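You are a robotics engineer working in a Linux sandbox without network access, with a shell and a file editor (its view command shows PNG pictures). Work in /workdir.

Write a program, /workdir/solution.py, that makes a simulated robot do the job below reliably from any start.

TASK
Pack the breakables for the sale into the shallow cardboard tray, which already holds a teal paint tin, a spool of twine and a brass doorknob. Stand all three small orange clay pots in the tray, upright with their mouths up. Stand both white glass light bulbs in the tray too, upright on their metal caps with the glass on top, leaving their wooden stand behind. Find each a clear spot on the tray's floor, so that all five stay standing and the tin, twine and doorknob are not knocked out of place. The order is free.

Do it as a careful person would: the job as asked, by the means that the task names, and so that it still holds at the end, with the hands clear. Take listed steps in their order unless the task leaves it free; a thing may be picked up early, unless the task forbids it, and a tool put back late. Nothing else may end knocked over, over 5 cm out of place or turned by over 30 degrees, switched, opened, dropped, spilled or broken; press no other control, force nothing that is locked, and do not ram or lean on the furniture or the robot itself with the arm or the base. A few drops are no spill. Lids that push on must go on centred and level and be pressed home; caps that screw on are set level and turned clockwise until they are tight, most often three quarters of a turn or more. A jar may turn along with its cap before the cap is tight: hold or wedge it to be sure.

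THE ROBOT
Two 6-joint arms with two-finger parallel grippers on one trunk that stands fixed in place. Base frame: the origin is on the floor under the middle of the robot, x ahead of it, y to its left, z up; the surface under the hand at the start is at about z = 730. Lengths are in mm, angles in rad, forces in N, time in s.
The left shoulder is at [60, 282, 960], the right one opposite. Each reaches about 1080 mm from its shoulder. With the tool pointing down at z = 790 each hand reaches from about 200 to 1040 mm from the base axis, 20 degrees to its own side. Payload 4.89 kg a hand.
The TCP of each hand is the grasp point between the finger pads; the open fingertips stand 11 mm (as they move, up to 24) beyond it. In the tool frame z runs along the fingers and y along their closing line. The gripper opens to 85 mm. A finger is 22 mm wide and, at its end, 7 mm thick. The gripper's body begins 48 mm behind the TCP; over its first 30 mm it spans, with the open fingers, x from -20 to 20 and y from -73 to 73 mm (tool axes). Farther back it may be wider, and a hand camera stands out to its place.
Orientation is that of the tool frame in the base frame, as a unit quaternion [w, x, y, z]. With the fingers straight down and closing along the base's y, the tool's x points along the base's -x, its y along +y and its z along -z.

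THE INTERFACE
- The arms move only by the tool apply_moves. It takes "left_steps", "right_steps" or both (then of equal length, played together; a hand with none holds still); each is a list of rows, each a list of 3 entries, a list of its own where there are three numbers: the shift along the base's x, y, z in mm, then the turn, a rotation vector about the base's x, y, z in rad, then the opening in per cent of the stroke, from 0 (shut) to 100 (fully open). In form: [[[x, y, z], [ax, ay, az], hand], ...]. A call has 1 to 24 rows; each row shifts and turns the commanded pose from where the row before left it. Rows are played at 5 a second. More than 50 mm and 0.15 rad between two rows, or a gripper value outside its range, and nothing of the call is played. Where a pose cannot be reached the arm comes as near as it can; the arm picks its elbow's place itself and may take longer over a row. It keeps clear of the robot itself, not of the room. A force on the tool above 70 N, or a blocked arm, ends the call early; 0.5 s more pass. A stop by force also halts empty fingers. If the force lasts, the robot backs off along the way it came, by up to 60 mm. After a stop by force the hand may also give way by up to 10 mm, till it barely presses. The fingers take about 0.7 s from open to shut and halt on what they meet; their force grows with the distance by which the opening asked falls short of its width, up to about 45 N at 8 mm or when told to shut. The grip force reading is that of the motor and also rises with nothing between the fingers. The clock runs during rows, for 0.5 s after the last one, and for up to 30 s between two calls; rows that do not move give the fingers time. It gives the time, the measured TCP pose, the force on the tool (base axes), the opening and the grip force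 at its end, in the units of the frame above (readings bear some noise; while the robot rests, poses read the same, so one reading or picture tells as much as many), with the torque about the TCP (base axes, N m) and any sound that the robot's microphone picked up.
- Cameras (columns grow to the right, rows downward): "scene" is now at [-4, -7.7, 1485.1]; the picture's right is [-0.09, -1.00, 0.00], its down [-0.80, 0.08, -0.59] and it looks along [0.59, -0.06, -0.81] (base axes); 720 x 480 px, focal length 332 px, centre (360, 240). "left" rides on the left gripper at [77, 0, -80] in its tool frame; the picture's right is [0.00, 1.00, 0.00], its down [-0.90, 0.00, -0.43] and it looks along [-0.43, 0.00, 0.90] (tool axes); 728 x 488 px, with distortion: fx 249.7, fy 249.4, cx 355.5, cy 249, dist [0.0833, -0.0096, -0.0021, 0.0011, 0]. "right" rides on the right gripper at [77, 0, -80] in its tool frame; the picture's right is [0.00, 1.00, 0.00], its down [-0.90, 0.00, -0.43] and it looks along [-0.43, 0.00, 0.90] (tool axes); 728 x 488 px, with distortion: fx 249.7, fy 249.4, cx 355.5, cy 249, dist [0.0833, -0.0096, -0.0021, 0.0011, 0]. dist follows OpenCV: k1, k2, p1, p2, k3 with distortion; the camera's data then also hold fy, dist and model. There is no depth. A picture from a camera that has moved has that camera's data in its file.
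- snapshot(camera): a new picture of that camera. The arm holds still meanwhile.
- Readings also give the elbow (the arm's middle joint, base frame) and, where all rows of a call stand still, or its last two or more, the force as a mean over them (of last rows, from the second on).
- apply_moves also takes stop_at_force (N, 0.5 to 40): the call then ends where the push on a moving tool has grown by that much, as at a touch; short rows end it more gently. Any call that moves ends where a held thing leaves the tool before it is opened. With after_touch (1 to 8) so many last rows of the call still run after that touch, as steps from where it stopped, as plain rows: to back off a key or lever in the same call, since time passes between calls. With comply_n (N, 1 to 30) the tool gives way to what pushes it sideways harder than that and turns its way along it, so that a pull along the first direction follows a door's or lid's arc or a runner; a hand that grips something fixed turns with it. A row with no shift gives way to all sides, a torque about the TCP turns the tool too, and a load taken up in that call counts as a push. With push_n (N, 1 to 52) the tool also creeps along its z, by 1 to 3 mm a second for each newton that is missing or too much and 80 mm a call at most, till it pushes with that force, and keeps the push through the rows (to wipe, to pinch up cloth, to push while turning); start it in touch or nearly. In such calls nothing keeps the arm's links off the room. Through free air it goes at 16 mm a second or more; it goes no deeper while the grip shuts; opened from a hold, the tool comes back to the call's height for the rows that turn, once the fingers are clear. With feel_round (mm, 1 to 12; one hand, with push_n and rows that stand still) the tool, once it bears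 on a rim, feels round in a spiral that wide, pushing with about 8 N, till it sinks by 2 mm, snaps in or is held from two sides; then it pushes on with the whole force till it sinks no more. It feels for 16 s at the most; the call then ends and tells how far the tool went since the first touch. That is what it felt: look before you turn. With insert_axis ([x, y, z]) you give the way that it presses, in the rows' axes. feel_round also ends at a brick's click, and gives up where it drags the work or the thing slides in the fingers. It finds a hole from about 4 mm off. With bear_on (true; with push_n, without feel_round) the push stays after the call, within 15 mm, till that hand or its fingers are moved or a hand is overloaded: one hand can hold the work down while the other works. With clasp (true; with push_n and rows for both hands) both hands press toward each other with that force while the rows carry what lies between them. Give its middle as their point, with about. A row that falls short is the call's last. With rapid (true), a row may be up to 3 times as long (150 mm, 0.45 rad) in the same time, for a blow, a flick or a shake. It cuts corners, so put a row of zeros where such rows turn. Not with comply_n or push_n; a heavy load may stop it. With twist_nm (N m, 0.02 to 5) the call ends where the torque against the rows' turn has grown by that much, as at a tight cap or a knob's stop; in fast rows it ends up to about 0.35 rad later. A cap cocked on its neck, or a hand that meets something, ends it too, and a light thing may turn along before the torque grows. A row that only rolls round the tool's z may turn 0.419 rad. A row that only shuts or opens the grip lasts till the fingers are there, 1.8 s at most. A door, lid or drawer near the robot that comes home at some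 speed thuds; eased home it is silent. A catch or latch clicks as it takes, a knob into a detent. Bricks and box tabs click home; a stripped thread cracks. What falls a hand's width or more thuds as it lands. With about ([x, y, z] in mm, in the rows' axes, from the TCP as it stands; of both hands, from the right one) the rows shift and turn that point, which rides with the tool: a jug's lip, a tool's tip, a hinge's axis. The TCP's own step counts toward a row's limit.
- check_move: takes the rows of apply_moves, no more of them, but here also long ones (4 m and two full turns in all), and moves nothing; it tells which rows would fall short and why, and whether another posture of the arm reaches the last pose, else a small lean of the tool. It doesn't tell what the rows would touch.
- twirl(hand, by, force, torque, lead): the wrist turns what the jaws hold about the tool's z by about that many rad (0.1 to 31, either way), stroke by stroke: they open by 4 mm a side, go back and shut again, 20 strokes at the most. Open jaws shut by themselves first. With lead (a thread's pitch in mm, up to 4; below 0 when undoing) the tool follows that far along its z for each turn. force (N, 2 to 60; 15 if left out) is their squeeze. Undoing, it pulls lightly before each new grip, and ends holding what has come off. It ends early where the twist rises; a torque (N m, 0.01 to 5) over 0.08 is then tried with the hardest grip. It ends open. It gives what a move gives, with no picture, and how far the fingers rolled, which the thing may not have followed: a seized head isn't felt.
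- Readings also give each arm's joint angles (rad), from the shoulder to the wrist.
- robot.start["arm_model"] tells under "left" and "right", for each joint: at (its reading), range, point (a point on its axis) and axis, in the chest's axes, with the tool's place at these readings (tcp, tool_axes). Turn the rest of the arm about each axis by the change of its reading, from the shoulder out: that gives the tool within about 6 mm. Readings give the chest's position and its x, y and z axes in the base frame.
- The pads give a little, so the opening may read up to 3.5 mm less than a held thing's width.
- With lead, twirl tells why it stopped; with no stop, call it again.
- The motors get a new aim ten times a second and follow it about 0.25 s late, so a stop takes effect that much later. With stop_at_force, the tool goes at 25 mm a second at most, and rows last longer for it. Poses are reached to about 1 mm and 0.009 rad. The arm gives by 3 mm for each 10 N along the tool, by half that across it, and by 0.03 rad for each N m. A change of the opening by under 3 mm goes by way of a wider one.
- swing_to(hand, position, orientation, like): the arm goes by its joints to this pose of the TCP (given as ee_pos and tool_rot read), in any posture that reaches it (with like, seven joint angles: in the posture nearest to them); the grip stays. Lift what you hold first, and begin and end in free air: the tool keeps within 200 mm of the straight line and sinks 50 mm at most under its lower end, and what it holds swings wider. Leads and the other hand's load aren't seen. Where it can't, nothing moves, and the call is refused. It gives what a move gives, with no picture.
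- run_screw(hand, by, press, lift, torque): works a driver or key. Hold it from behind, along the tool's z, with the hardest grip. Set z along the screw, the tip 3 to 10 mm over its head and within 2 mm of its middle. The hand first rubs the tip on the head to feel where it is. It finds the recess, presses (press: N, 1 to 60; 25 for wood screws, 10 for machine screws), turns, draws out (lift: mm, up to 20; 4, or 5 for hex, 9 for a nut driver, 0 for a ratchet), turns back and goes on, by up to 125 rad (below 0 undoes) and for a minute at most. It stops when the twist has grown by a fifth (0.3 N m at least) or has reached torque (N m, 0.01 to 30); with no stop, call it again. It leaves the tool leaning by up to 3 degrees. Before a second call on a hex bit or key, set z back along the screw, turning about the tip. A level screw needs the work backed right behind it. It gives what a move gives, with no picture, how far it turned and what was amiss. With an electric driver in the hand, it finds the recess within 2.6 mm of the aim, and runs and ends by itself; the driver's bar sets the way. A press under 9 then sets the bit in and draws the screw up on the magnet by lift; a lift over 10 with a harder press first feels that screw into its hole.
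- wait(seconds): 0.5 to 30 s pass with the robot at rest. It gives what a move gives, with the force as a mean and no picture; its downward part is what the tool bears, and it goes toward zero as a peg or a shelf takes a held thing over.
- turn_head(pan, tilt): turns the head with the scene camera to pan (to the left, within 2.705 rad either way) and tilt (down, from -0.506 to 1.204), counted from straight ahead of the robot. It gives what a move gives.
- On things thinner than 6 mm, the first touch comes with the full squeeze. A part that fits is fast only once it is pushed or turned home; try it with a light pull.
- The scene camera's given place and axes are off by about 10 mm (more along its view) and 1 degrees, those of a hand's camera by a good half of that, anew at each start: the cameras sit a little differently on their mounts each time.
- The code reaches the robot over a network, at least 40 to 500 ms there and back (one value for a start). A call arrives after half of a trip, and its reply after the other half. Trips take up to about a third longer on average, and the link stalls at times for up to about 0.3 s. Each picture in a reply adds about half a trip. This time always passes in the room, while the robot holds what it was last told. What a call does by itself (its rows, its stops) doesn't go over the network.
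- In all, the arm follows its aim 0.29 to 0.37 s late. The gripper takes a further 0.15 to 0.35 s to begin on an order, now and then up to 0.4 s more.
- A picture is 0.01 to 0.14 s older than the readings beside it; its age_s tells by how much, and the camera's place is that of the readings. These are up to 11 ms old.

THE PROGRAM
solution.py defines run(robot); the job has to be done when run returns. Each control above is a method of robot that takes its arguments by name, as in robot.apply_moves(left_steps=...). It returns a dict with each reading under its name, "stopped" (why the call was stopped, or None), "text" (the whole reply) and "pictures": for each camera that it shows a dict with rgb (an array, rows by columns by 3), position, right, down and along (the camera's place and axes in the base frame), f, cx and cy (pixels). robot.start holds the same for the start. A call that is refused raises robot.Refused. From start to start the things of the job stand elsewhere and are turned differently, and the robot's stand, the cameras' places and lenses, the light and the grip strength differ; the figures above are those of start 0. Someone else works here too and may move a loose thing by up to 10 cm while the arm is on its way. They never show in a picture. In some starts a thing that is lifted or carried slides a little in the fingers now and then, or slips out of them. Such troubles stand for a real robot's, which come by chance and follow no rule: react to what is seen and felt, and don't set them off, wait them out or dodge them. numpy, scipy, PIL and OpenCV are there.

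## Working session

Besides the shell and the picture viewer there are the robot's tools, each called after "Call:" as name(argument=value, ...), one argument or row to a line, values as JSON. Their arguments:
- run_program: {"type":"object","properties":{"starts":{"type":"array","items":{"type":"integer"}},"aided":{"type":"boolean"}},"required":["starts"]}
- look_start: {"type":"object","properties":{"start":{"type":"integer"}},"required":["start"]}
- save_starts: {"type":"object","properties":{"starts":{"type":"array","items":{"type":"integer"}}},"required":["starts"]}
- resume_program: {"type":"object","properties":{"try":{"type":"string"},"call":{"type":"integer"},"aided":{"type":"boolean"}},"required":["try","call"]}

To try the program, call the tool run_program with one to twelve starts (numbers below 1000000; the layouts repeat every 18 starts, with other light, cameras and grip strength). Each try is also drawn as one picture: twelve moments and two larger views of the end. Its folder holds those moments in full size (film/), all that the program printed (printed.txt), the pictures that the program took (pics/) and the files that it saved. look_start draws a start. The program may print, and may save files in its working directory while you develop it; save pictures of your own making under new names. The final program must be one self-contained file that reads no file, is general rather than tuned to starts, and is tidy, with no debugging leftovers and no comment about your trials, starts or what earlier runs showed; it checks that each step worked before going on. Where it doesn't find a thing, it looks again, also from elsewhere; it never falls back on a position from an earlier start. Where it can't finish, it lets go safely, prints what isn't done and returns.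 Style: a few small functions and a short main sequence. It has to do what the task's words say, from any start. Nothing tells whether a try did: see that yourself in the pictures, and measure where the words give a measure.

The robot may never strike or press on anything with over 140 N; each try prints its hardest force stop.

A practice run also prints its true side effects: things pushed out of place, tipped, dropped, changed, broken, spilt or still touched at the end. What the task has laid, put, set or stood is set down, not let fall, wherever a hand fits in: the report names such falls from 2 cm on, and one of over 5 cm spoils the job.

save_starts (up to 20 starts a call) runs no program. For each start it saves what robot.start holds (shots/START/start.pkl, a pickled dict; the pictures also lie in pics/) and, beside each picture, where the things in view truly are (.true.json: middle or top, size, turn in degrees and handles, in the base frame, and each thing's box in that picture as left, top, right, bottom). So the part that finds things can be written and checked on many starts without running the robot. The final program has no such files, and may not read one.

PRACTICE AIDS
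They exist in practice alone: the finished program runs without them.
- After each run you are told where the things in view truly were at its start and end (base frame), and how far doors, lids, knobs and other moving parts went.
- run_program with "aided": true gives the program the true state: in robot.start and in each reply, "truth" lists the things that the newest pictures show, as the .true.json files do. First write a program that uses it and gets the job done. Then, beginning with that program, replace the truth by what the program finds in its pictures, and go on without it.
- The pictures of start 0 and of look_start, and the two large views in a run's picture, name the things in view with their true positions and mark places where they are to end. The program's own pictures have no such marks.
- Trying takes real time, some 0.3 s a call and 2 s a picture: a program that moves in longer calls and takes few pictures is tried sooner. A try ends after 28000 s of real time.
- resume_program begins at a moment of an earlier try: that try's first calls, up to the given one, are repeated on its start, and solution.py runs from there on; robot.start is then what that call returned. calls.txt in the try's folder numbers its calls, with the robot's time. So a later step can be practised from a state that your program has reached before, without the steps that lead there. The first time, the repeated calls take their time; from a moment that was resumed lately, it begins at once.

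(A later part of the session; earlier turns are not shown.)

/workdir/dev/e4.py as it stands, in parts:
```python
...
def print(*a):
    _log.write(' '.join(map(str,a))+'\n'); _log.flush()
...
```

Call:
run_program(
  starts=[5013,5014,5015,5016,5017,5018,5019,5020,5021],
)

```text
start 5013: the program ran to its end; ended at 388 s after 234 calls; force stops 0; side effects: none; picture: runs/033_start5013/film.png
truly, at the start (base frame, mm): clay pot middle [525.0, -343.0, 765.0], turned -48.0 degrees; cob tray top [475.0, -50.0, 734.0], turned -90.0 degrees; clay pot middle [391.0, 291.0, 765.0], turned 147.0 degrees; clay pot middle [534.0, 373.0, 765.0], turned -49.0 degrees; light bulb middle [900.0, 70.0, 788.0], turned -90.0 degrees; light bulb middle [900.0, -10.0, 788.0], turned -90.0 degrees; enamel tin middle [543.0, -175.0, 783.0], turned 180.0 degrees; twine spool middle [400.0, -185.0, 764.0], turned 180.0 degrees; brass doorknob middle [467.0, -190.0, 764.0], turned 180.0 degrees; right screw middle [720.0, 275.0, 806.0], slid to 0.0 (shut 0.0, open 24.0); left screw middle [720.0, 385.0, 806.0], slid to 0.0 (shut 0.0, open 24.0); screw block middle [720.0, 330.0, 760.0], turned -90.0 degrees; cob tray middle [475.0, -50.0, 757.0], turned -90.0 degrees; chair leg middle [625.0, -390.0, 750.0], turned -90.0 degrees; long screwdriver middle [659.0, -61.0, 742.0], turned -85.0 degrees; sale ticket middle [650.0, 120.0, 731.0], turned -92.0 degrees
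truly, at the end (base frame, mm): clay pot middle [467.0, -109.0, 769.0], turned 36.0 degrees; cob tray top [475.0, -50.0, 734.0], turned -90.0 degrees; clay pot middle [440.0, 72.0, 769.0], turned 104.0 degrees; clay pot middle [420.0, -25.0, 769.0], turned -98.0 degrees; light bulb middle [540.0, 54.0, 784.0], turned -83.0 degrees; light bulb middle [538.0, -35.0, 784.0], turned -72.0 degrees; enamel tin middle [543.0, -175.0, 783.0], turned 180.0 degrees; twine spool middle [400.0, -185.0, 764.0], turned 180.0 degrees; brass doorknob middle [467.0, -190.0, 764.0], turned 180.0 degrees; chair leg middle [625.0, -390.0, 750.0], turned -90.0 degrees; left screw middle [720.0, 385.0, 806.0], slid to 0.0 (shut 0.0, open 24.0); sold stamp middle [640.0, 620.0, 769.0], turned -100.0 degrees; cash box key middle [674.0, 710.0, 838.0], turned 180.0 degrees; earth strap middle [670.0, -600.0, 737.0], turned -95.0 degrees; cash box lock middle [674.0, 710.0, 820.0], turned to 0.0 degrees (shut 0.0, open 90.0); chair rail middle [710.0, -391.0, 742.0], turned 176.0 degrees
truly, parts that move: right screw slides from 0 (shut) to 24 (open) mm: 0 at the start, 0 to 0 on the way, 0 at the end; left screw slides from 0 (shut) to 24 (open) mm: 0 at the start, 0 to 0 on the way, 0 at the end; cash box lock turns from 0 (shut) to 90 (open) degrees: 0 at the start, 0 to 0 on the way, 0 at the end; spring scale pan slides from 0 (shut) to 24 (open) mm: 0.1 at the start, 0.1 to 0.1 on the way, 0.1 at the end; cell tester probe slides from 0 (shut) to 22 (open) mm: -0 at the start, -0 to -0 on the way, -0 at the end; bulb tester test key slides from 0 (shut) to 4 (open) mm: -0 at the start, -0 to -0 on the way, -0 at the end
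Done: 3 of 3 pots seen standing in the tray.
Done: 2 of 2 bulbs seen standing in the tray.

start 5014: the program ran to its end; ended at 274 s after 151 calls; force stops 0; side effects: none; picture: runs/033_start5014/film.png
truly, at the start (base frame, mm): clay pot middle [412.0, -548.0, 765.0], turned -149.0 degrees; cob tray top [525.0, -100.0, 734.0], turned -90.0 degrees; clay pot middle [403.0, 348.0, 765.0], turned -173.0 degrees; clay pot middle [575.0, 150.0, 765.0], turned 98.0 degrees; light bulb middle [950.0, 20.0, 788.0], turned -90.0 degrees; light bulb middle [950.0, -60.0, 788.0], turned -90.0 degrees; enamel tin middle [593.0, -225.0, 783.0], turned 180.0 degrees; twine spool middle [450.0, -235.0, 764.0], turned -180.0 degrees; brass doorknob middle [517.0, -240.0, 764.0], turned -180.0 degrees; chair leg middle [675.0, -440.0, 750.0], turned -90.0 degrees; chair rail middle [760.0, -441.0, 742.0], turned 176.0 degrees; iron weight middle [950.0, -300.0, 764.0], turned -90.0 degrees; right screw middle [770.0, 225.0, 806.0], slid to 0.0 (shut 0.0, open 24.0); long screwdriver middle [709.0, -111.0, 742.0], turned -85.0 degrees; iron weight middle [950.0, -230.0, 759.0], turned -90.0 degrees; earth strap middle [720.0, -650.0, 737.0], turned -95.0 degrees
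truly, at the end (base frame, mm): clay pot middle [514.0, -158.0, 769.0], turned -29.0 degrees; cob tray top [525.0, -100.0, 734.0], turned -90.0 degrees; clay pot middle [464.0, -73.0, 769.0], turned 157.0 degrees; clay pot middle [490.0, 22.0, 769.0], turned 57.0 degrees; light bulb middle [587.0, 4.0, 784.0], turned -90.0 degrees; light bulb middle [587.0, -87.0, 784.0], turned -80.0 degrees; enamel tin middle [593.0, -225.0, 783.0], turned -180.0 degrees; twine spool middle [450.0, -235.0, 764.0], turned -180.0 degrees; brass doorknob middle [517.0, -240.0, 764.0], turned -180.0 degrees; chair leg middle [675.0, -440.0, 750.0], turned -90.0 degrees; sold stamp middle [690.0, 570.0, 769.0], turned -100.0 degrees; chair rail middle [760.0, -441.0, 742.0], turned 176.0 degrees; earth strap middle [720.0, -650.0, 737.0], turned -95.0 degrees; dead battery box middle [810.0, 490.0, 767.0], turned -90.0 degrees; screw block middle [770.0, 280.0, 760.0], turned -90.0 degrees
truly, parts that move: right screw slides from 0 (shut) to 24 (open) mm: 0 at the start, 0 to 0 on the way, 0 at the end; left screw slides from 0 (shut) to 24 (open) mm: 0 at the start, 0 to 0 on the way, 0 at the end; cash box lock turns from 0 (shut) to 90 (open) degrees: 0 at the start, 0 to 0 on the way, 0 at the end; cell tester probe slides from 0 (shut) to 22 (open) mm: -0 at the start, -0 to -0 on the way, -0 at the end; bulb tester test key slides from 0 (shut) to 4 (open) mm: -0 at the start, -0 to -0 on the way, -0 at the end; spring scale pan slides from 0 (shut) to 24 (open) mm: 0.1 at the start, 0.1 to 0.1 on the way, 0.1 at the end
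Done: 3 of 3 pots seen standing in the tray.
Done: 2 of 2 bulbs seen standing in the tray.

start 5015: the program ran to its end; ended at 313 s after 173 calls; force stops 0; side effects: none; picture: runs/033_start5015/film.png
truly, at the start (base frame, mm): clay pot middle [393.0, -410.0, 765.0], turned 100.0 degrees; cob tray top [475.0, -100.0, 734.0], turned -90.0 degrees; clay pot middle [389.0, 278.0, 765.0], turned 34.0 degrees; clay pot middle [434.0, 412.0, 765.0], turned -160.0 degrees; light bulb middle [900.0, 20.0, 788.0], turned -90.0 degrees; light bulb middle [900.0, -60.0, 788.0], turned -90.0 degrees; enamel tin middle [543.0, -225.0, 783.0], turned 180.0 degrees; twine spool middle [400.0, -235.0, 764.0], turned 180.0 degrees; brass doorknob middle [467.0, -240.0, 764.0], turned 180.0 degrees; right screw middle [720.0, 225.0, 806.0], slid to 0.0 (shut 0.0, open 24.0); left screw middle [720.0, 335.0, 806.0], slid to 0.0 (shut 0.0, open 24.0); screw block middle [720.0, 280.0, 760.0], turned -90.0 degrees; cob tray middle [475.0, -100.0, 757.0], turned -90.0 degrees; long screwdriver middle [659.0, -111.0, 742.0], turned -85.0 degrees; chair leg middle [625.0, -440.0, 750.0], turned -90.0 degrees; chair rail middle [710.0, -441.0, 742.0], turned 176.0 degrees
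truly, at the end (base frame, mm): clay pot middle [466.0, -158.0, 769.0], turned -159.0 degrees; cob tray top [475.0, -100.0, 734.0], turned -90.0 degrees; clay pot middle [440.0, 20.0, 769.0], turned -5.0 degrees; clay pot middle [413.0, -75.0, 769.0], turned 149.0 degrees; light bulb middle [536.0, 10.0, 784.0], turned -90.0 degrees; light bulb middle [536.0, -79.0, 784.0], turned -80.0 degrees; enamel tin middle [543.0, -225.0, 783.0], turned 180.0 degrees; twine spool middle [400.0, -235.0, 764.0], turned 180.0 degrees; brass doorknob middle [467.0, -240.0, 764.0], turned 180.0 degrees; chair leg middle [625.0, -440.0, 750.0], turned -90.0 degrees; cash box key middle [674.0, 660.0, 838.0], turned 180.0 degrees; sold stamp middle [640.0, 570.0, 769.0], turned -100.0 degrees; cash box lock middle [674.0, 660.0, 820.0], turned to 0.0 degrees (shut 0.0, open 90.0); left screw middle [720.0, 335.0, 806.0], slid to 0.0 (shut 0.0, open 24.0); chair rail middle [710.0, -441.0, 742.0], turned 176.0 degrees; earth strap middle [670.0, -650.0, 737.0], turned -95.0 degrees
truly, parts that move: right screw slides from 0 (shut) to 24 (open) mm: 0 at the start, 0 to 0 on the way, 0 at the end; left screw slides from 0 (shut) to 24 (open) mm: 0 at the start, 0 to 0 on the way, 0 at the end; cash box lock turns from 0 (shut) to 90 (open) degrees: 0 at the start, 0 to 0 on the way, 0 at the end; spring scale pan slides from 0 (shut) to 24 (open) mm: 0.1 at the start, 0.1 to 0.1 on the way, 0.1 at the end; cash box handle turns from 0 (shut) to 90 (open) degrees: -0 at the start, -0 to -0 on the way, -0 at the end; cell tester probe slides from 0 (shut) to 22 (open) mm: -0 at the start, -0 to -0 on the way, -0 at the end; bulb tester test key slides from 0 (shut) to 4 (open) mm: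 -0 at the start, -0 to -0 on the way, -0 at the end
Done: 3 of 3 pots seen standing in the tray.
Done: 2 of 2 bulbs seen standing in the tray.

start 5016: the program ran to its end; ended at 311 s after 150 calls; force stops 0; side effects: none; picture: runs/033_start5016/film.png
truly, at the start (base frame, mm): clay pot middle [367.0, -411.0, 765.0], turned -64.0 degrees; cob tray top [475.0, -100.0, 734.0], turned -90.0 degrees; clay pot middle [365.0, 273.0, 765.0], turned -77.0 degrees; clay pot middle [591.0, 468.0, 765.0], turned 66.0 degrees; light bulb middle [900.0, 20.0, 788.0], turned -90.0 degrees; light bulb middle [900.0, -60.0, 788.0], turned -90.0 degrees; enamel tin middle [543.0, -225.0, 783.0], turned 180.0 degrees; twine spool middle [400.0, -235.0, 764.0], turned 180.0 degrees; brass doorknob middle [467.0, -240.0, 764.0], turned 180.0 degrees; left screw middle [720.0, 335.0, 806.0], slid to 0.0 (shut 0.0, open 24.0); right screw middle [720.0, 225.0, 806.0], slid to 0.0 (shut 0.0, open 24.0); screw block middle [720.0, 280.0, 760.0], turned -90.0 degrees; iron weight middle [900.0, -300.0, 764.0], turned -90.0 degrees; chair rail middle [710.0, -441.0, 742.0], turned 176.0 degrees; iron weight middle [900.0, -230.0, 759.0], turned -90.0 degrees; chair leg middle [625.0, -440.0, 750.0], turned -90.0 degrees
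truly, at the end (base frame, mm): clay pot middle [467.0, -164.0, 769.0], turned 36.0 degrees; cob tray top [475.0, -100.0, 734.0], turned -90.0 degrees; clay pot middle [437.0, 20.0, 769.0], turned -118.0 degrees; clay pot middle [416.0, -79.0, 769.0], turned 5.0 degrees; light bulb middle [535.0, 8.0, 784.0], turned -90.0 degrees; light bulb middle [533.0, -84.0, 784.0], turned -81.0 degrees; enamel tin middle [543.0, -225.0, 783.0], turned 180.0 degrees; twine spool middle [400.0, -235.0, 764.0], turned 180.0 degrees; brass doorknob middle [467.0, -240.0, 764.0], turned 180.0 degrees; chair leg middle [625.0, -440.0, 750.0], turned -90.0 degrees; cash box key middle [674.0, 660.0, 838.0], turned 180.0 degrees; sold stamp middle [640.0, 570.0, 769.0], turned -100.0 degrees; cash box lock middle [674.0, 660.0, 820.0], turned to 0.0 degrees (shut 0.0, open 90.0); left screw middle [720.0, 335.0, 806.0], slid to 0.0 (shut 0.0, open 24.0); chair rail middle [710.0, -441.0, 742.0], turned 176.0 degrees; earth strap middle [670.0, -650.0, 737.0], turned -95.0 degrees
truly, parts that move: left screw slides from 0 (shut) to 24 (open) mm: 0 at the start, 0 to 0 on the way, 0 at the end; right screw slides from 0 (shut) to 24 (open) mm: 0 at the start, 0 to 0 on the way, 0 at the end; cash box lock turns from 0 (shut) to 90 (open) degrees: 0 at the start, 0 to 0 on the way, 0 at the end; spring scale pan slides from 0 (shut) to 24 (open) mm: 0.1 at the start, 0.1 to 0.1 on the way, 0.1 at the end; cell tester probe slides from 0 (shut) to 22 (open) mm: -0 at the start, -0 to -0 on the way, -0 at the end; bulb tester test key slides from 0 (shut) to 4 (open) mm: -0 at the start, -0 to -0 on the way, -0 at the end
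Done: 3 of 3 pots seen standing in the tray.
Done: 2 of 2 bulbs seen standing in the tray.

start 5017: the program ran to its end; ended at 299 s after 152 calls; force stops 0; side effects: none; picture: runs/033_start5017/film.png
truly, at the start (base frame, mm): clay pot middle [444.0, -510.0, 765.0], turned 168.0 degrees; cob tray top [425.0, -50.0, 734.0], turned -90.0 degrees; clay pot middle [425.0, 302.0, 765.0], turned 46.0 degrees; clay pot middle [461.0, 545.0, 765.0], turned -24.0 degrees; light bulb middle [850.0, 70.0, 788.0], turned -90.0 degrees; light bulb middle [850.0, -10.0, 788.0], turned -90.0 degrees; enamel tin middle [493.0, -175.0, 783.0], turned 180.0 degrees; twine spool middle [350.0, -185.0, 764.0], turned 180.0 degrees; brass doorknob middle [417.0, -190.0, 764.0], turned 180.0 degrees; right screw middle [670.0, 275.0, 806.0], slid to 0.0 (shut 0.0, open 24.0); left screw middle [670.0, 385.0, 806.0], slid to 0.0 (shut 0.0, open 24.0); screw block middle [670.0, 330.0, 760.0], turned -90.0 degrees; sale ticket middle [600.0, 120.0, 731.0], turned -92.0 degrees; cob tray middle [425.0, -50.0, 757.0], turned -90.0 degrees; chair leg middle [575.0, -390.0, 750.0], turned -90.0 degrees; long screwdriver middle [609.0, -61.0, 742.0], turned -85.0 degrees
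truly, at the end (base frame, mm): clay pot middle [416.0, -111.0, 769.0], turned -82.0 degrees; cob tray top [425.0, -50.0, 734.0], turned -90.0 degrees; clay pot middle [392.0, 69.0, 769.0], turned -3.0 degrees; clay pot middle [364.0, -26.0, 769.0], turned -85.0 degrees; light bulb middle [489.0, 51.0, 784.0], turned -90.0 degrees; light bulb middle [484.0, -37.0, 784.0], turned -70.0 degrees; enamel tin middle [493.0, -175.0, 783.0], turned 180.0 degrees; twine spool middle [350.0, -185.0, 764.0], turned 180.0 degrees; brass doorknob middle [417.0, -190.0, 764.0], turned 180.0 degrees; left screw middle [670.0, 385.0, 806.0], slid to 0.0 (shut 0.0, open 24.0); chair leg middle [575.0, -390.0, 750.0], turned -90.0 degrees; sold stamp middle [590.0, 620.0, 769.0], turned -100.0 degrees; cash box key middle [624.0, 710.0, 838.0], turned 180.0 degrees; cash box lock middle [624.0, 710.0, 820.0], turned to 0.0 degrees (shut 0.0, open 90.0); earth strap middle [620.0, -600.0, 737.0], turned -95.0 degrees; chair rail middle [660.0, -391.0, 742.0], turned 176.0 degrees
truly, parts that move: right screw slides from 0 (shut) to 24 (open) mm: 0 at the start, 0 to 0 on the way, 0 at the end; left screw slides from 0 (shut) to 24 (open) mm: 0 at the start, 0 to 0 on the way, 0 at the end; spring scale pan slides from 0 (shut) to 24 (open) mm: 0.1 at the start, 0.1 to 0.1 on the way, 0.1 at the end; cash box lock turns from 0 (shut) to 90 (open) degrees: 0 at the start, 0 to 0 on the way, 0 at the end; cash box handle turns from 0 (shut) to 90 (open) degrees: -0 at the start, -0 to -0 on the way, -0 at the end; cell tester probe slides from 0 (shut) to 22 (open) mm: -0 at the start, -0 to -0 on the way, -0 at the end; bulb tester test key slides from 0 (shut) to 4 (open) mm: -0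 at the start, -0 to -0 on the way, -0 at the end
Done: 3 of 3 pots seen standing in the tray.
Done: 2 of 2 bulbs seen standing in the tray.

start 5018: the program ran to its end; ended at 307 s after 152 calls; force stops 0; side effects: none; picture: runs/033_start5018/film.png
truly, at the start (base frame, mm): clay pot middle [504.0, -442.0, 765.0], turned -151.0 degrees; cob tray top [525.0, 0.0, 734.0], turned -90.0 degrees; clay pot middle [446.0, 383.0, 765.0], turned 93.0 degrees; clay pot middle [584.0, 539.0, 765.0], turned -79.0 degrees; light bulb middle [950.0, 120.0, 788.0], turned -90.0 degrees; light bulb middle [950.0, 40.0, 788.0], turned -90.0 degrees; enamel tin middle [593.0, -125.0, 783.0], turned 180.0 degrees; twine spool middle [450.0, -135.0, 764.0], turned 180.0 degrees; brass doorknob middle [517.0, -140.0, 764.0], turned 180.0 degrees; right screw middle [770.0, 325.0, 806.0], slid to 0.0 (shut 0.0, open 24.0); left screw middle [770.0, 435.0, 806.0], slid to 0.0 (shut 0.0, open 24.0); screw block middle [770.0, 380.0, 760.0], turned -90.0 degrees; chair leg middle [675.0, -340.0, 750.0], turned -90.0 degrees; cob tray middle [525.0, 0.0, 757.0], turned -90.0 degrees; sale ticket middle [700.0, 170.0, 731.0], turned -92.0 degrees; chair rail middle [760.0, -341.0, 742.0], turned 176.0 degrees
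truly, at the end (base frame, mm): clay pot middle [517.0, -60.0, 769.0], turned -52.0 degrees; cob tray top [525.0, 0.0, 734.0], turned -90.0 degrees; clay pot middle [490.0, 121.0, 769.0], turned 32.0 degrees; clay pot middle [467.0, 27.0, 769.0], turned -150.0 degrees; light bulb middle [587.0, 107.0, 784.0], turned -80.0 degrees; light bulb middle [585.0, 15.0, 784.0], turned -110.0 degrees; enamel tin middle [593.0, -125.0, 783.0], turned 180.0 degrees; twine spool middle [450.0, -135.0, 764.0], turned 180.0 degrees; brass doorknob middle [517.0, -140.0, 764.0], turned 180.0 degrees; chair leg middle [675.0, -340.0, 750.0], turned -90.0 degrees; left screw middle [770.0, 435.0, 806.0], slid to 0.0 (shut 0.0, open 24.0); earth strap middle [720.0, -550.0, 737.0], turned -95.0 degrees; sold stamp middle [690.0, 670.0, 769.0], turned -100.0 degrees; right screw middle [770.0, 325.0, 806.0], slid to 0.0 (shut 0.0, open 24.0); screw block middle [770.0, 380.0, 760.0], turned -90.0 degrees; chair rail middle [760.0, -341.0, 742.0], turned 176.0 degrees
truly, parts that move: right screw slides from 0 (shut) to 24 (open) mm: 0 at the start, 0 to 0 on the way, 0 at the end; left screw slides from 0 (shut) to 24 (open) mm: 0 at the start, 0 to 0 on the way, 0 at the end; cash box lock turns from 0 (shut) to 90 (open) degrees: 0 at the start, 0 to 0 on the way, 0 at the end; cell tester probe slides from 0 (shut) to 22 (open) mm: -0 at the start, -0 to -0 on the way, -0 at the end; bulb tester test key slides from 0 (shut) to 4 (open) mm: -0 at the start, -0 to -0 on the way, -0 at the end; spring scale pan slides from 0 (shut) to 24 (open) mm: 0.1 at the start, 0.1 to 0.1 on the way, 0.1 at the end
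Done: 3 of 3 pots seen standing in the tray.
Done: 2 of 2 bulbs seen standing in the tray.

start 5019: the program ran to its end; ended at 329 s after 173 calls; force stops 0; side effects: none; picture: runs/033_start5019/film.png
truly, at the start (base frame, mm): clay pot middle [428.0, -357.0, 765.0], turned -6.0 degrees; cob tray top [525.0, -50.0, 734.0], turned -90.0 degrees; clay pot middle [429.0, 245.0, 765.0], turned -133.0 degrees; clay pot middle [452.0, 482.0, 765.0], turned -137.0 degrees; light bulb middle [950.0, 70.0, 788.0], turned -90.0 degrees; light bulb middle [950.0, -10.0, 788.0], turned -90.0 degrees; enamel tin middle [593.0, -175.0, 783.0], turned 180.0 degrees; twine spool middle [450.0, -185.0, 764.0], turned 180.0 degrees; brass doorknob middle [517.0, -190.0, 764.0], turned 180.0 degrees; left screw middle [770.0, 385.0, 806.0], slid to 0.0 (shut 0.0, open 24.0); right screw middle [770.0, 275.0, 806.0], slid to 0.0 (shut 0.0, open 24.0); screw block middle [770.0, 330.0, 760.0], turned -90.0 degrees; cob tray middle [525.0, -50.0, 757.0], turned -90.0 degrees; chair leg middle [675.0, -390.0, 750.0], turned -90.0 degrees; long screwdriver middle [709.0, -61.0, 742.0], turned -85.0 degrees; dead battery box middle [810.0, 540.0, 767.0], turned -90.0 degrees
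truly, at the end (base frame, mm): clay pot middle [515.0, -110.0, 769.0], turned 84.0 degrees; cob tray top [525.0, -50.0, 734.0], turned -90.0 degrees; clay pot middle [490.0, 72.0, 769.0], turned -173.0 degrees; clay pot middle [470.0, -23.0, 769.0], turned 154.0 degrees; light bulb middle [589.0, 54.0, 784.0], turned -80.0 degrees; light bulb middle [588.0, -38.0, 784.0], turned -80.0 degrees; enamel tin middle [593.0, -175.0, 783.0], turned 180.0 degrees; twine spool middle [450.0, -185.0, 764.0], turned 180.0 degrees; brass doorknob middle [517.0, -190.0, 764.0], turned 180.0 degrees; chair leg middle [675.0, -390.0, 750.0], turned -90.0 degrees; sold stamp middle [690.0, 620.0, 769.0], turned -100.0 degrees; left screw middle [770.0, 385.0, 806.0], slid to 0.0 (shut 0.0, open 24.0); earth strap middle [720.0, -600.0, 737.0], turned -95.0 degrees; cash box lock middle [724.0, 710.0, 820.0], turned to 0.0 degrees (shut 0.0, open 90.0); chair rail middle [760.0, -391.0, 742.0], turned 176.0 degrees; right screw middle [770.0, 275.0, 806.0], slid to 0.0 (shut 0.0, open 24.0)
truly, parts that move: left screw slides from 0 (shut) to 24 (open) mm: 0 at the start, 0 to 0 on the way, 0 at the end; right screw slides from 0 (shut) to 24 (open) mm: 0 at the start, 0 to 0 on the way, 0 at the end; spring scale pan slides from 0 (shut) to 24 (open) mm: 0.1 at the start, 0.1 to 0.1 on the way, 0.1 at the end; cash box lock turns from 0 (shut) to 90 (open) degrees: 0 at the start, 0 to 0 on the way, 0 at the end; cash box handle turns from 0 (shut) to 90 (open) degrees: -0 at the start, -0 to -0 on the way, -0 at the end; cell tester probe slides from 0 (shut) to 22 (open) mm: -0 at the start, -0 to -0 on the way, -0 at the end; bulb tester test key slides from 0 (shut) to 4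 (open) mm: -0 at the start, -0 to -0 on the way, -0 at the end
Done: 3 of 3 pots seen standing in the tray.
Done: 2 of 2 bulbs seen standing in the tray.

start 5020: the program ran to its end; ended at 266 s after 153 calls; force stops 0; side effects: none; picture: runs/033_start5020/film.png
truly, at the start (base frame, mm): clay pot middle [456.0, -432.0, 765.0], turned -106.0 degrees; cob tray top [575.0, -50.0, 734.0], turned -90.0 degrees; clay pot middle [461.0, 240.0, 765.0], turned 144.0 degrees; clay pot middle [597.0, 496.0, 765.0], turned -81.0 degrees; light bulb middle [1000.0, 70.0, 788.0], turned -90.0 degrees; light bulb middle [1000.0, -10.0, 788.0], turned -90.0 degrees; enamel tin middle [643.0, -175.0, 783.0], turned 180.0 degrees; twine spool middle [500.0, -185.0, 764.0], turned 180.0 degrees; brass doorknob middle [567.0, -190.0, 764.0], turned 180.0 degrees; left screw middle [820.0, 385.0, 806.0], slid to 0.0 (shut 0.0, open 24.0); right screw middle [820.0, 275.0, 806.0], slid to 0.0 (shut 0.0, open 24.0); chair leg middle [725.0, -390.0, 750.0], turned -90.0 degrees; screw block middle [820.0, 330.0, 760.0], turned -90.0 degrees; cob tray middle [575.0, -50.0, 757.0], turned -90.0 degrees; chair rail middle [810.0, -391.0, 742.0], turned 176.0 degrees; long screwdriver middle [759.0, -61.0, 742.0], turned -85.0 degrees
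truly, at the end (base frame, mm): clay pot middle [563.0, -111.0, 769.0], turned -5.0 degrees; cob tray top [575.0, -50.0, 734.0], turned -90.0 degrees; clay pot middle [542.0, 70.0, 769.0], turned 104.0 degrees; clay pot middle [515.0, -24.0, 769.0], turned -141.0 degrees; light bulb middle [635.0, 52.0, 784.0], turned -80.0 degrees; light bulb middle [638.0, -35.0, 784.0], turned -90.0 degrees; enamel tin middle [643.0, -175.0, 783.0], turned 180.0 degrees; twine spool middle [500.0, -185.0, 764.0], turned 180.0 degrees; brass doorknob middle [567.0, -190.0, 764.0], turned 180.0 degrees; chair leg middle [725.0, -390.0, 750.0], turned -90.0 degrees; sold stamp middle [740.0, 620.0, 769.0], turned -100.0 degrees; earth strap middle [770.0, -600.0, 737.0], turned -95.0 degrees; chair rail middle [810.0, -391.0, 742.0], turned 176.0 degrees
truly, parts that move: left screw slides from 0 (shut) to 24 (open) mm: 0 at the start, 0 to 0 on the way, 0 at the end; right screw slides from 0 (shut) to 24 (open) mm: 0 at the start, 0 to 0 on the way, 0 at the end; cash box handle turns from 0 (shut) to 90 (open) degrees: -0 at the start, -0 to -0 on the way, -0 at the end; cell tester probe slides from 0 (shut) to 22 (open) mm: -0 at the start, -0 to -0 on the way, -0 at the end; bulb tester test key slides from 0 (shut) to 4 (open) mm: -0 at the start, -0 to -0 on the way, -0 at the end; spring scale pan slides from 0 (shut) to 24 (open) mm: 0.1 at the start, 0.1 to 0.1 on the way, 0.1 at the end
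Done: 3 of 3 pots seen standing in the tray.
Done: 2 of 2 bulbs seen standing in the tray.

start 5021: the program ran to its end; ended at 276 s after 152 calls; force stops 0; side effects: none; picture: runs/033_start5021/film.png
truly, at the start (base frame, mm): clay pot middle [535.0, -263.0, 765.0], turned -85.0 degrees; cob tray top [525.0, 0.0, 734.0], turned -90.0 degrees; clay pot middle [399.0, 355.0, 765.0], turned 180.0 degrees; clay pot middle [688.0, 553.0, 765.0], turned 16.0 degrees; light bulb middle [950.0, 120.0, 788.0], turned -90.0 degrees; light bulb middle [950.0, 40.0, 788.0], turned -90.0 degrees; enamel tin middle [593.0, -125.0, 783.0], turned 180.0 degrees; twine spool middle [450.0, -135.0, 764.0], turned 180.0 degrees; brass doorknob middle [517.0, -140.0, 764.0], turned 180.0 degrees; right screw middle [770.0, 325.0, 806.0], slid to 0.0 (shut 0.0, open 24.0); chair leg middle [675.0, -340.0, 750.0], turned -90.0 degrees; cob tray middle [525.0, 0.0, 757.0], turned -90.0 degrees; left screw middle [770.0, 435.0, 806.0], slid to 0.0 (shut 0.0, open 24.0); long screwdriver middle [709.0, -11.0, 742.0], turned -85.0 degrees; chair rail middle [760.0, -341.0, 742.0], turned 176.0 degrees; screw block middle [770.0, 380.0, 760.0], turned -90.0 degrees
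truly, at the end (base frame, mm): clay pot middle [514.0, -57.0, 769.0], turned -80.0 degrees; cob tray top [525.0, 0.0, 734.0], turned -90.0 degrees; clay pot middle [495.0, 125.0, 769.0], turned 122.0 degrees; clay pot middle [470.0, 33.0, 769.0], turned -64.0 degrees; light bulb middle [590.0, 99.0, 784.0], turned -81.0 degrees; light bulb middle [586.0, 12.0, 784.0], turned -130.0 degrees; enamel tin middle [593.0, -125.0, 783.0], turned 180.0 degrees; twine spool middle [450.0, -135.0, 764.0], turned 180.0 degrees; brass doorknob middle [517.0, -140.0, 764.0], turned 180.0 degrees; chair leg middle [675.0, -340.0, 750.0], turned -90.0 degrees; left screw middle [770.0, 435.0, 806.0], slid to 0.0 (shut 0.0, open 24.0); earth strap middle [720.0, -550.0, 737.0], turned -95.0 degrees; sold stamp middle [690.0, 670.0, 769.0], turned -100.0 degrees; right screw middle [770.0, 325.0, 806.0], slid to 0.0 (shut 0.0, open 24.0); screw block middle [770.0, 380.0, 760.0], turned -90.0 degrees; chair rail middle [760.0, -341.0, 742.0], turned 176.0 degrees
truly, parts that move: right screw slides from 0 (shut) to 24 (open) mm: 0 at the start, 0 to 0 on the way, 0 at the end; left screw slides from 0 (shut) to 24 (open) mm: 0 at the start, 0 to 0 on the way, 0 at the end; spring scale pan slides from 0 (shut) to 24 (open) mm: 0.1 at the start, 0.1 to 0.1 on the way, 0.1 at the end; cash box lock turns from 0 (shut) to 90 (open) degrees: 0 at the start, 0 to 0 on the way, 0 at the end; cell tester probe slides from 0 (shut) to 22 (open) mm: -0 at the start, -0 to -0 on the way, -0 at the end; bulb tester test key slides from 0 (shut) to 4 (open) mm: -0 at the start, -0 to -0 on the way, -0 at the end
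Done: 3 of 3 pots seen standing in the tray.
Done: 2 of 2 bulbs seen standing in the tray.
```

```bash
cd /workdir && python dev/audit.py 032 033 | cut -c10- && python - <<'EOF'
import glob, os
for d in ['032_start5004','032_start5006','032_start5007','033_start5013','033_start5015','033_start5019']:
    calls=[l.split() for l in open('runs/%s/calls.txt'%d)]
    t=[float(c[1]) for c in calls]; k=''.join(c[3][0] for c in calls)
    pics=sorted(os.path.basename(f) for f in glob.glob('runs/%s/pics/*.png'%d) if not os.path.basename(f).startswith('000'))
    sn=[i for i,x in enumerate(k) if x=='s']
    print(d)
    for n,i in enumerate(sn):
        if k[i-4:i]=='caaa' and (sn[n+1]-i-1<12 or d[-4:] in ('5004','5013')):
            print('   ',i+1,pics[n][:-4],' '.join('%.1f'%(t[j]-t[j-1]) for j in range(i+1,sn[n+1])),'->',pics[n+1][:-4])
EOF
```

```text
start5004 210 moves after each grasp look: [13, 5, 13, 13, 12, 12] checks 18
start5005 151 moves after each grasp look: [13, 12, 12, 12, 13] checks 15
start5006 173 moves after each grasp look: [5, 13, 12, 12, 12, 13] checks 18
start5007 173 moves after each grasp look: [13, 5, 12, 12, 13, 12] checks 18
start5008 153 moves after each grasp look: [14, 12, 12, 13, 13] checks 15
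start5009 153 moves after each grasp look: [13, 13, 13, 13, 12] checks 15
start5010 150 moves after each grasp look: [13, 12, 12, 12, 12] checks 15
start5011 152 moves after each grasp look: [13, 12, 12, 13, 13] checks 15
start5012 150 moves after each grasp look: [14, 12, 12, 12, 12] checks 15
start5013 234 moves after each grasp look: [5, 9, 12, 15, 13, 13, 13] checks 24
start5014 151 moves after each grasp look: [13, 13, 12, 12, 12] checks 15
start5015 173 moves after each grasp look: [13, 12, 5, 12, 12, 13] checks 18
start5016 150 moves after each grasp look: [13, 12, 12, 12, 12] checks 15
start5017 152 moves after each grasp look: [13, 12, 13, 12, 13] checks 15
start5018 152 moves after each grasp look: [13, 12, 13, 12, 13] checks 15
start5019 173 moves after each grasp look: [13, 13, 5, 12, 12, 12] checks 18
start5020 153 moves after each grasp look: [14, 12, 13, 12, 13] checks 15
start5021 152 moves after each grasp look: [13, 12, 13, 13, 13] checks 15
032_start5004
    38 045_right 3.6 1.5 2.0 1.7 3.5 5.5 1.4 2.0 1.5 1.9 1.8 3.5 1.1 -> 064_right
    63 077_left 1.2 2.0 1.5 1.9 1.1 -> 084_left
    121 145_left 1.5 3.7 1.7 2.0 1.5 2.7 4.7 2.2 1.6 1.9 1.7 2.8 1.1 -> 161_left
    145 173_left 1.4 3.5 1.8 1.9 1.5 3.2 4.9 1.8 1.5 2.0 1.7 2.3 1.2 -> 189_left
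    169 200_left 4.4 2.3 2.0 1.5 2.9 4.8 2.0 1.6 1.9 1.5 2.5 1.2 -> 214_left
    193 226_right 4.4 2.3 1.9 1.6 2.9 4.5 2.3 1.5 1.9 1.5 2.8 1.1 -> 241_right
032_start5006
    38 046_right 1.3 2.0 1.6 2.4 1.2 -> 053_right
032_start5007
    63 077_left 1.2 1.9 1.6 1.9 1.1 -> 084_left
033_start5013
    38 045_right 1.1 1.9 1.5 1.6 1.1 -> 052_right
    60 072_right 1.3 3.7 1.5 1.9 2.0 1.6 1.9 1.7 1.1 -> 085_right
    112 135_left 3.6 1.5 1.8 1.5 2.3 4.3 2.1 1.5 1.9 1.6 2.7 1.1 -> 151_left
    135 162_left 1.3 3.7 1.5 1.9 1.5 3.0 1.9 3.1 5.1 1.9 1.5 1.9 1.7 1.8 1.1 -> 181_left
    167 199_left 1.3 3.7 1.7 1.9 1.4 3.1 4.9 2.2 1.4 1.9 1.7 2.7 1.1 -> 215_left
    191 225_left 1.3 4.1 1.5 1.9 1.5 2.8 4.3 1.9 1.7 1.9 1.5 2.4 1.1 -> 241_left
    216 253_right 1.3 4.3 1.5 1.8 1.5 2.9 4.5 2.1 1.4 1.9 1.5 2.7 1.0 -> 268_right
033_start5015
    86 106_left 1.4 2.0 1.6 1.8 1.2 -> 113_left
033_start5019
    87 109_left 1.4 2.1 1.7 2.0 1.4 -> 116_left
```

View /workdir/v.png

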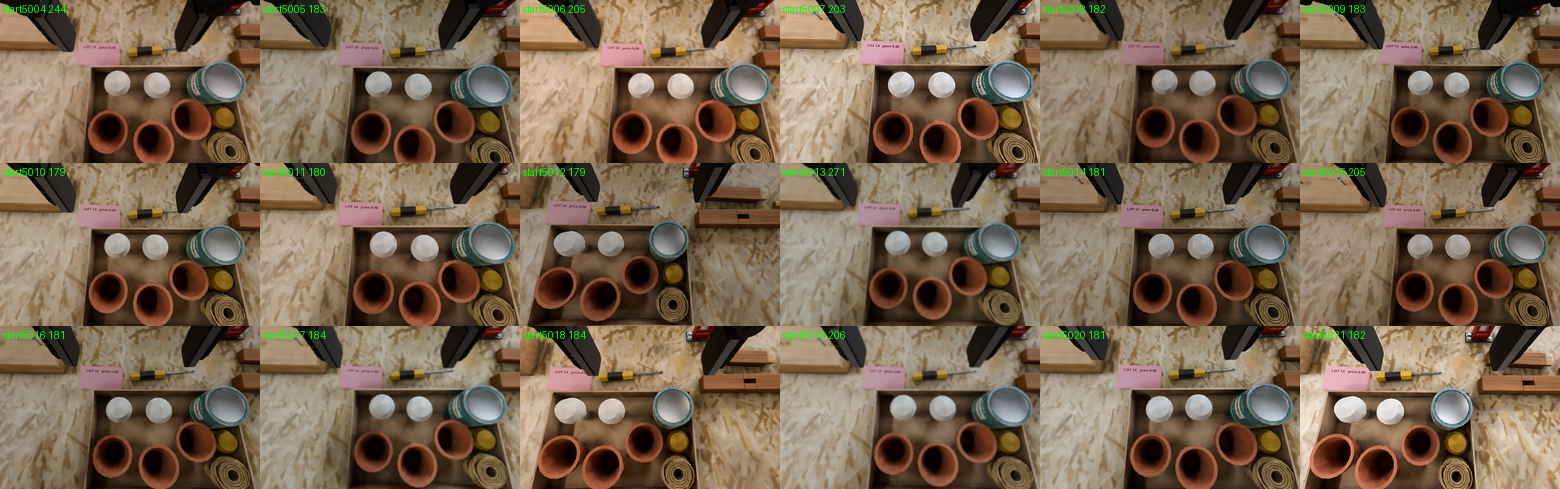

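View /workdir/v2.png

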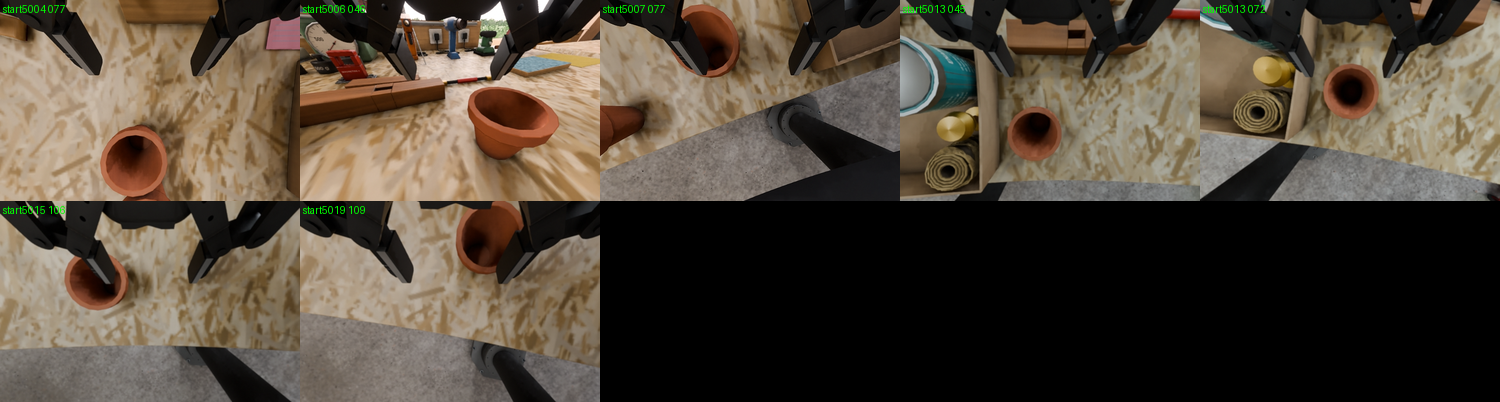

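```bash
cd /workdir; cmp solution.py runs/033_start5013/solution.py && echo same; cmp solution.py dev/sol.py && echo same2; wc solution.py; ls runs/033_start5013 runs/033_start5013/pics | head -120; cat runs/033_start5013/printed.txt; sed -n 55,150p runs/033_start5013/calls.txt | cut -c1-220
```

```text
same
same2
  755  4325 34061 solution.py
runs/033_start5013:
calls.txt
film
film.png
pics
printed.txt
solution.py

runs/033_start5013/pics:
000_left.json
000_left.png
000_right.json
000_right.png
000_scene.json
000_scene.png
003_left.json
003_left.png
007_left.json
007_left.png
010_left.json
010_left.png
014_right.json
014_right.png
018_right.json
018_right.png
021_right.json
021_right.png
022_scene.json
022_scene.png
026_right.json
026_right.png
029_right.json
029_right.png
033_right.json
033_right.png
036_right.json
036_right.png
045_right.json
045_right.png
052_right.json
052_right.png
056_right.json
056_right.png
059_right.json
059_right.png
063_right.json
063_right.png
072_right.json
072_right.png
085_right.json
085_right.png
088_right.json
088_right.png
092_right.json
092_right.png
095_right.json
095_right.png
105_right.json
105_right.png
123_right.json
123_right.png
126_right.json
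126_right.png
135_left.json
135_left.png
151_left.json
151_left.png
154_left.json
154_left.png
162_left.json
162_left.png
181_left.json
181_left.png
184_left.json
184_left.png
188_left.json
188_left.png
191_left.json
191_left.png
199_left.json
199_left.png
215_left.json
215_left.png
218_left.json
218_left.png
225_left.json
225_left.png
241_left.json
241_left.png
244_left.json
244_left.png
253_right.json
253_right.png
268_right.json
268_right.png
271_right.json
271_right.png
Done: 3 of 3 pots seen standing in the tray.
Done: 2 of 2 bulbs seen standing in the tray.
55 72.1 s check_move
56 72.2 s check_move
57 75.1 s apply_moves
58 80.4 s apply_moves
59 81.5 s apply_moves
60 81.5 s snapshot
61 82.8 s apply_moves
62 86.5 s apply_moves
63 88.0 s apply_moves
64 89.9 s apply_moves
65 91.9 s apply_moves
66 93.5 s apply_moves
67 95.4 s apply_moves
68 97.1 s apply_moves
69 98.2 s apply_moves
70 98.2 s snapshot
71 100.2 s apply_moves
72 101.2 s apply_moves
73 101.3 s snapshot
74 104.5 s apply_moves
75 105.6 s apply_moves
76 105.6 s snapshot
77 107.6 s apply_moves
78 108.7 s apply_moves
79 108.7 s snapshot
80 111.0 s check_move
81 111.1 s check_move
82 111.2 s check_move
83 114.5 s apply_moves
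84 119.9 s apply_moves
85 121.8 s apply_moves
86 122.9 s apply_moves
87 123.0 s snapshot
88 126.7 s apply_moves
89 128.2 s apply_moves
90 130.1 s apply_moves
91 131.7 s apply_moves
92 135.6 s apply_moves
93 141.1 s apply_moves
94 142.2 s apply_moves
95 144.3 s apply_moves
96 145.8 s apply_moves
97 147.6 s apply_moves
98 149.3 s apply_moves
99 151.6 s apply_moves
100 152.7 s apply_moves
101 152.8 s snapshot
102 154.7 s apply_moves
103 155.8 s apply_moves
104 155.8 s snapshot
105 160.8 s apply_moves
106 160.9 s check_move
107 161.0 s check_move
108 161.0 s check_move
109 163.1 s apply_moves
110 168.2 s apply_moves
111 169.3 s apply_moves
112 169.3 s snapshot
113 172.9 s apply_moves
114 174.4 s apply_moves
115 176.2 s apply_moves
116 177.7 s apply_moves
117 180.0 s apply_moves
118 184.3 s apply_moves
119 186.4 s apply_moves
120 187.9 s apply_moves
121 189.8 s apply_moves
122 191.4 s apply_moves
123 194.1 s apply_moves
124 195.2 s apply_moves
125 195.3 s snapshot
126 197.2 s apply_moves
127 198.3 s apply_moves
128 198.3 s snapshot
129 200.0 s check_move
130 200.0 s check_move
131 200.1 s check_move
132 203.6 s apply_moves
133 209.1 s apply_moves
134 210.1 s apply_moves
135 210.2 s snapshot
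136 211.5 s apply_moves
137 215.2 s apply_moves
138 216.7 s apply_moves
139 218.6 s apply_moves
140 220.1 s apply_moves
141 223.1 s apply_moves
142 225.0 s apply_moves
143 228.1 s apply_moves
144 233.2 s apply_moves
145 235.1 s apply_moves
146 236.6 s apply_moves
147 238.5 s apply_moves
148 240.2 s apply_moves
149 242.0 s apply_moves
150 243.1 s apply_moves
```

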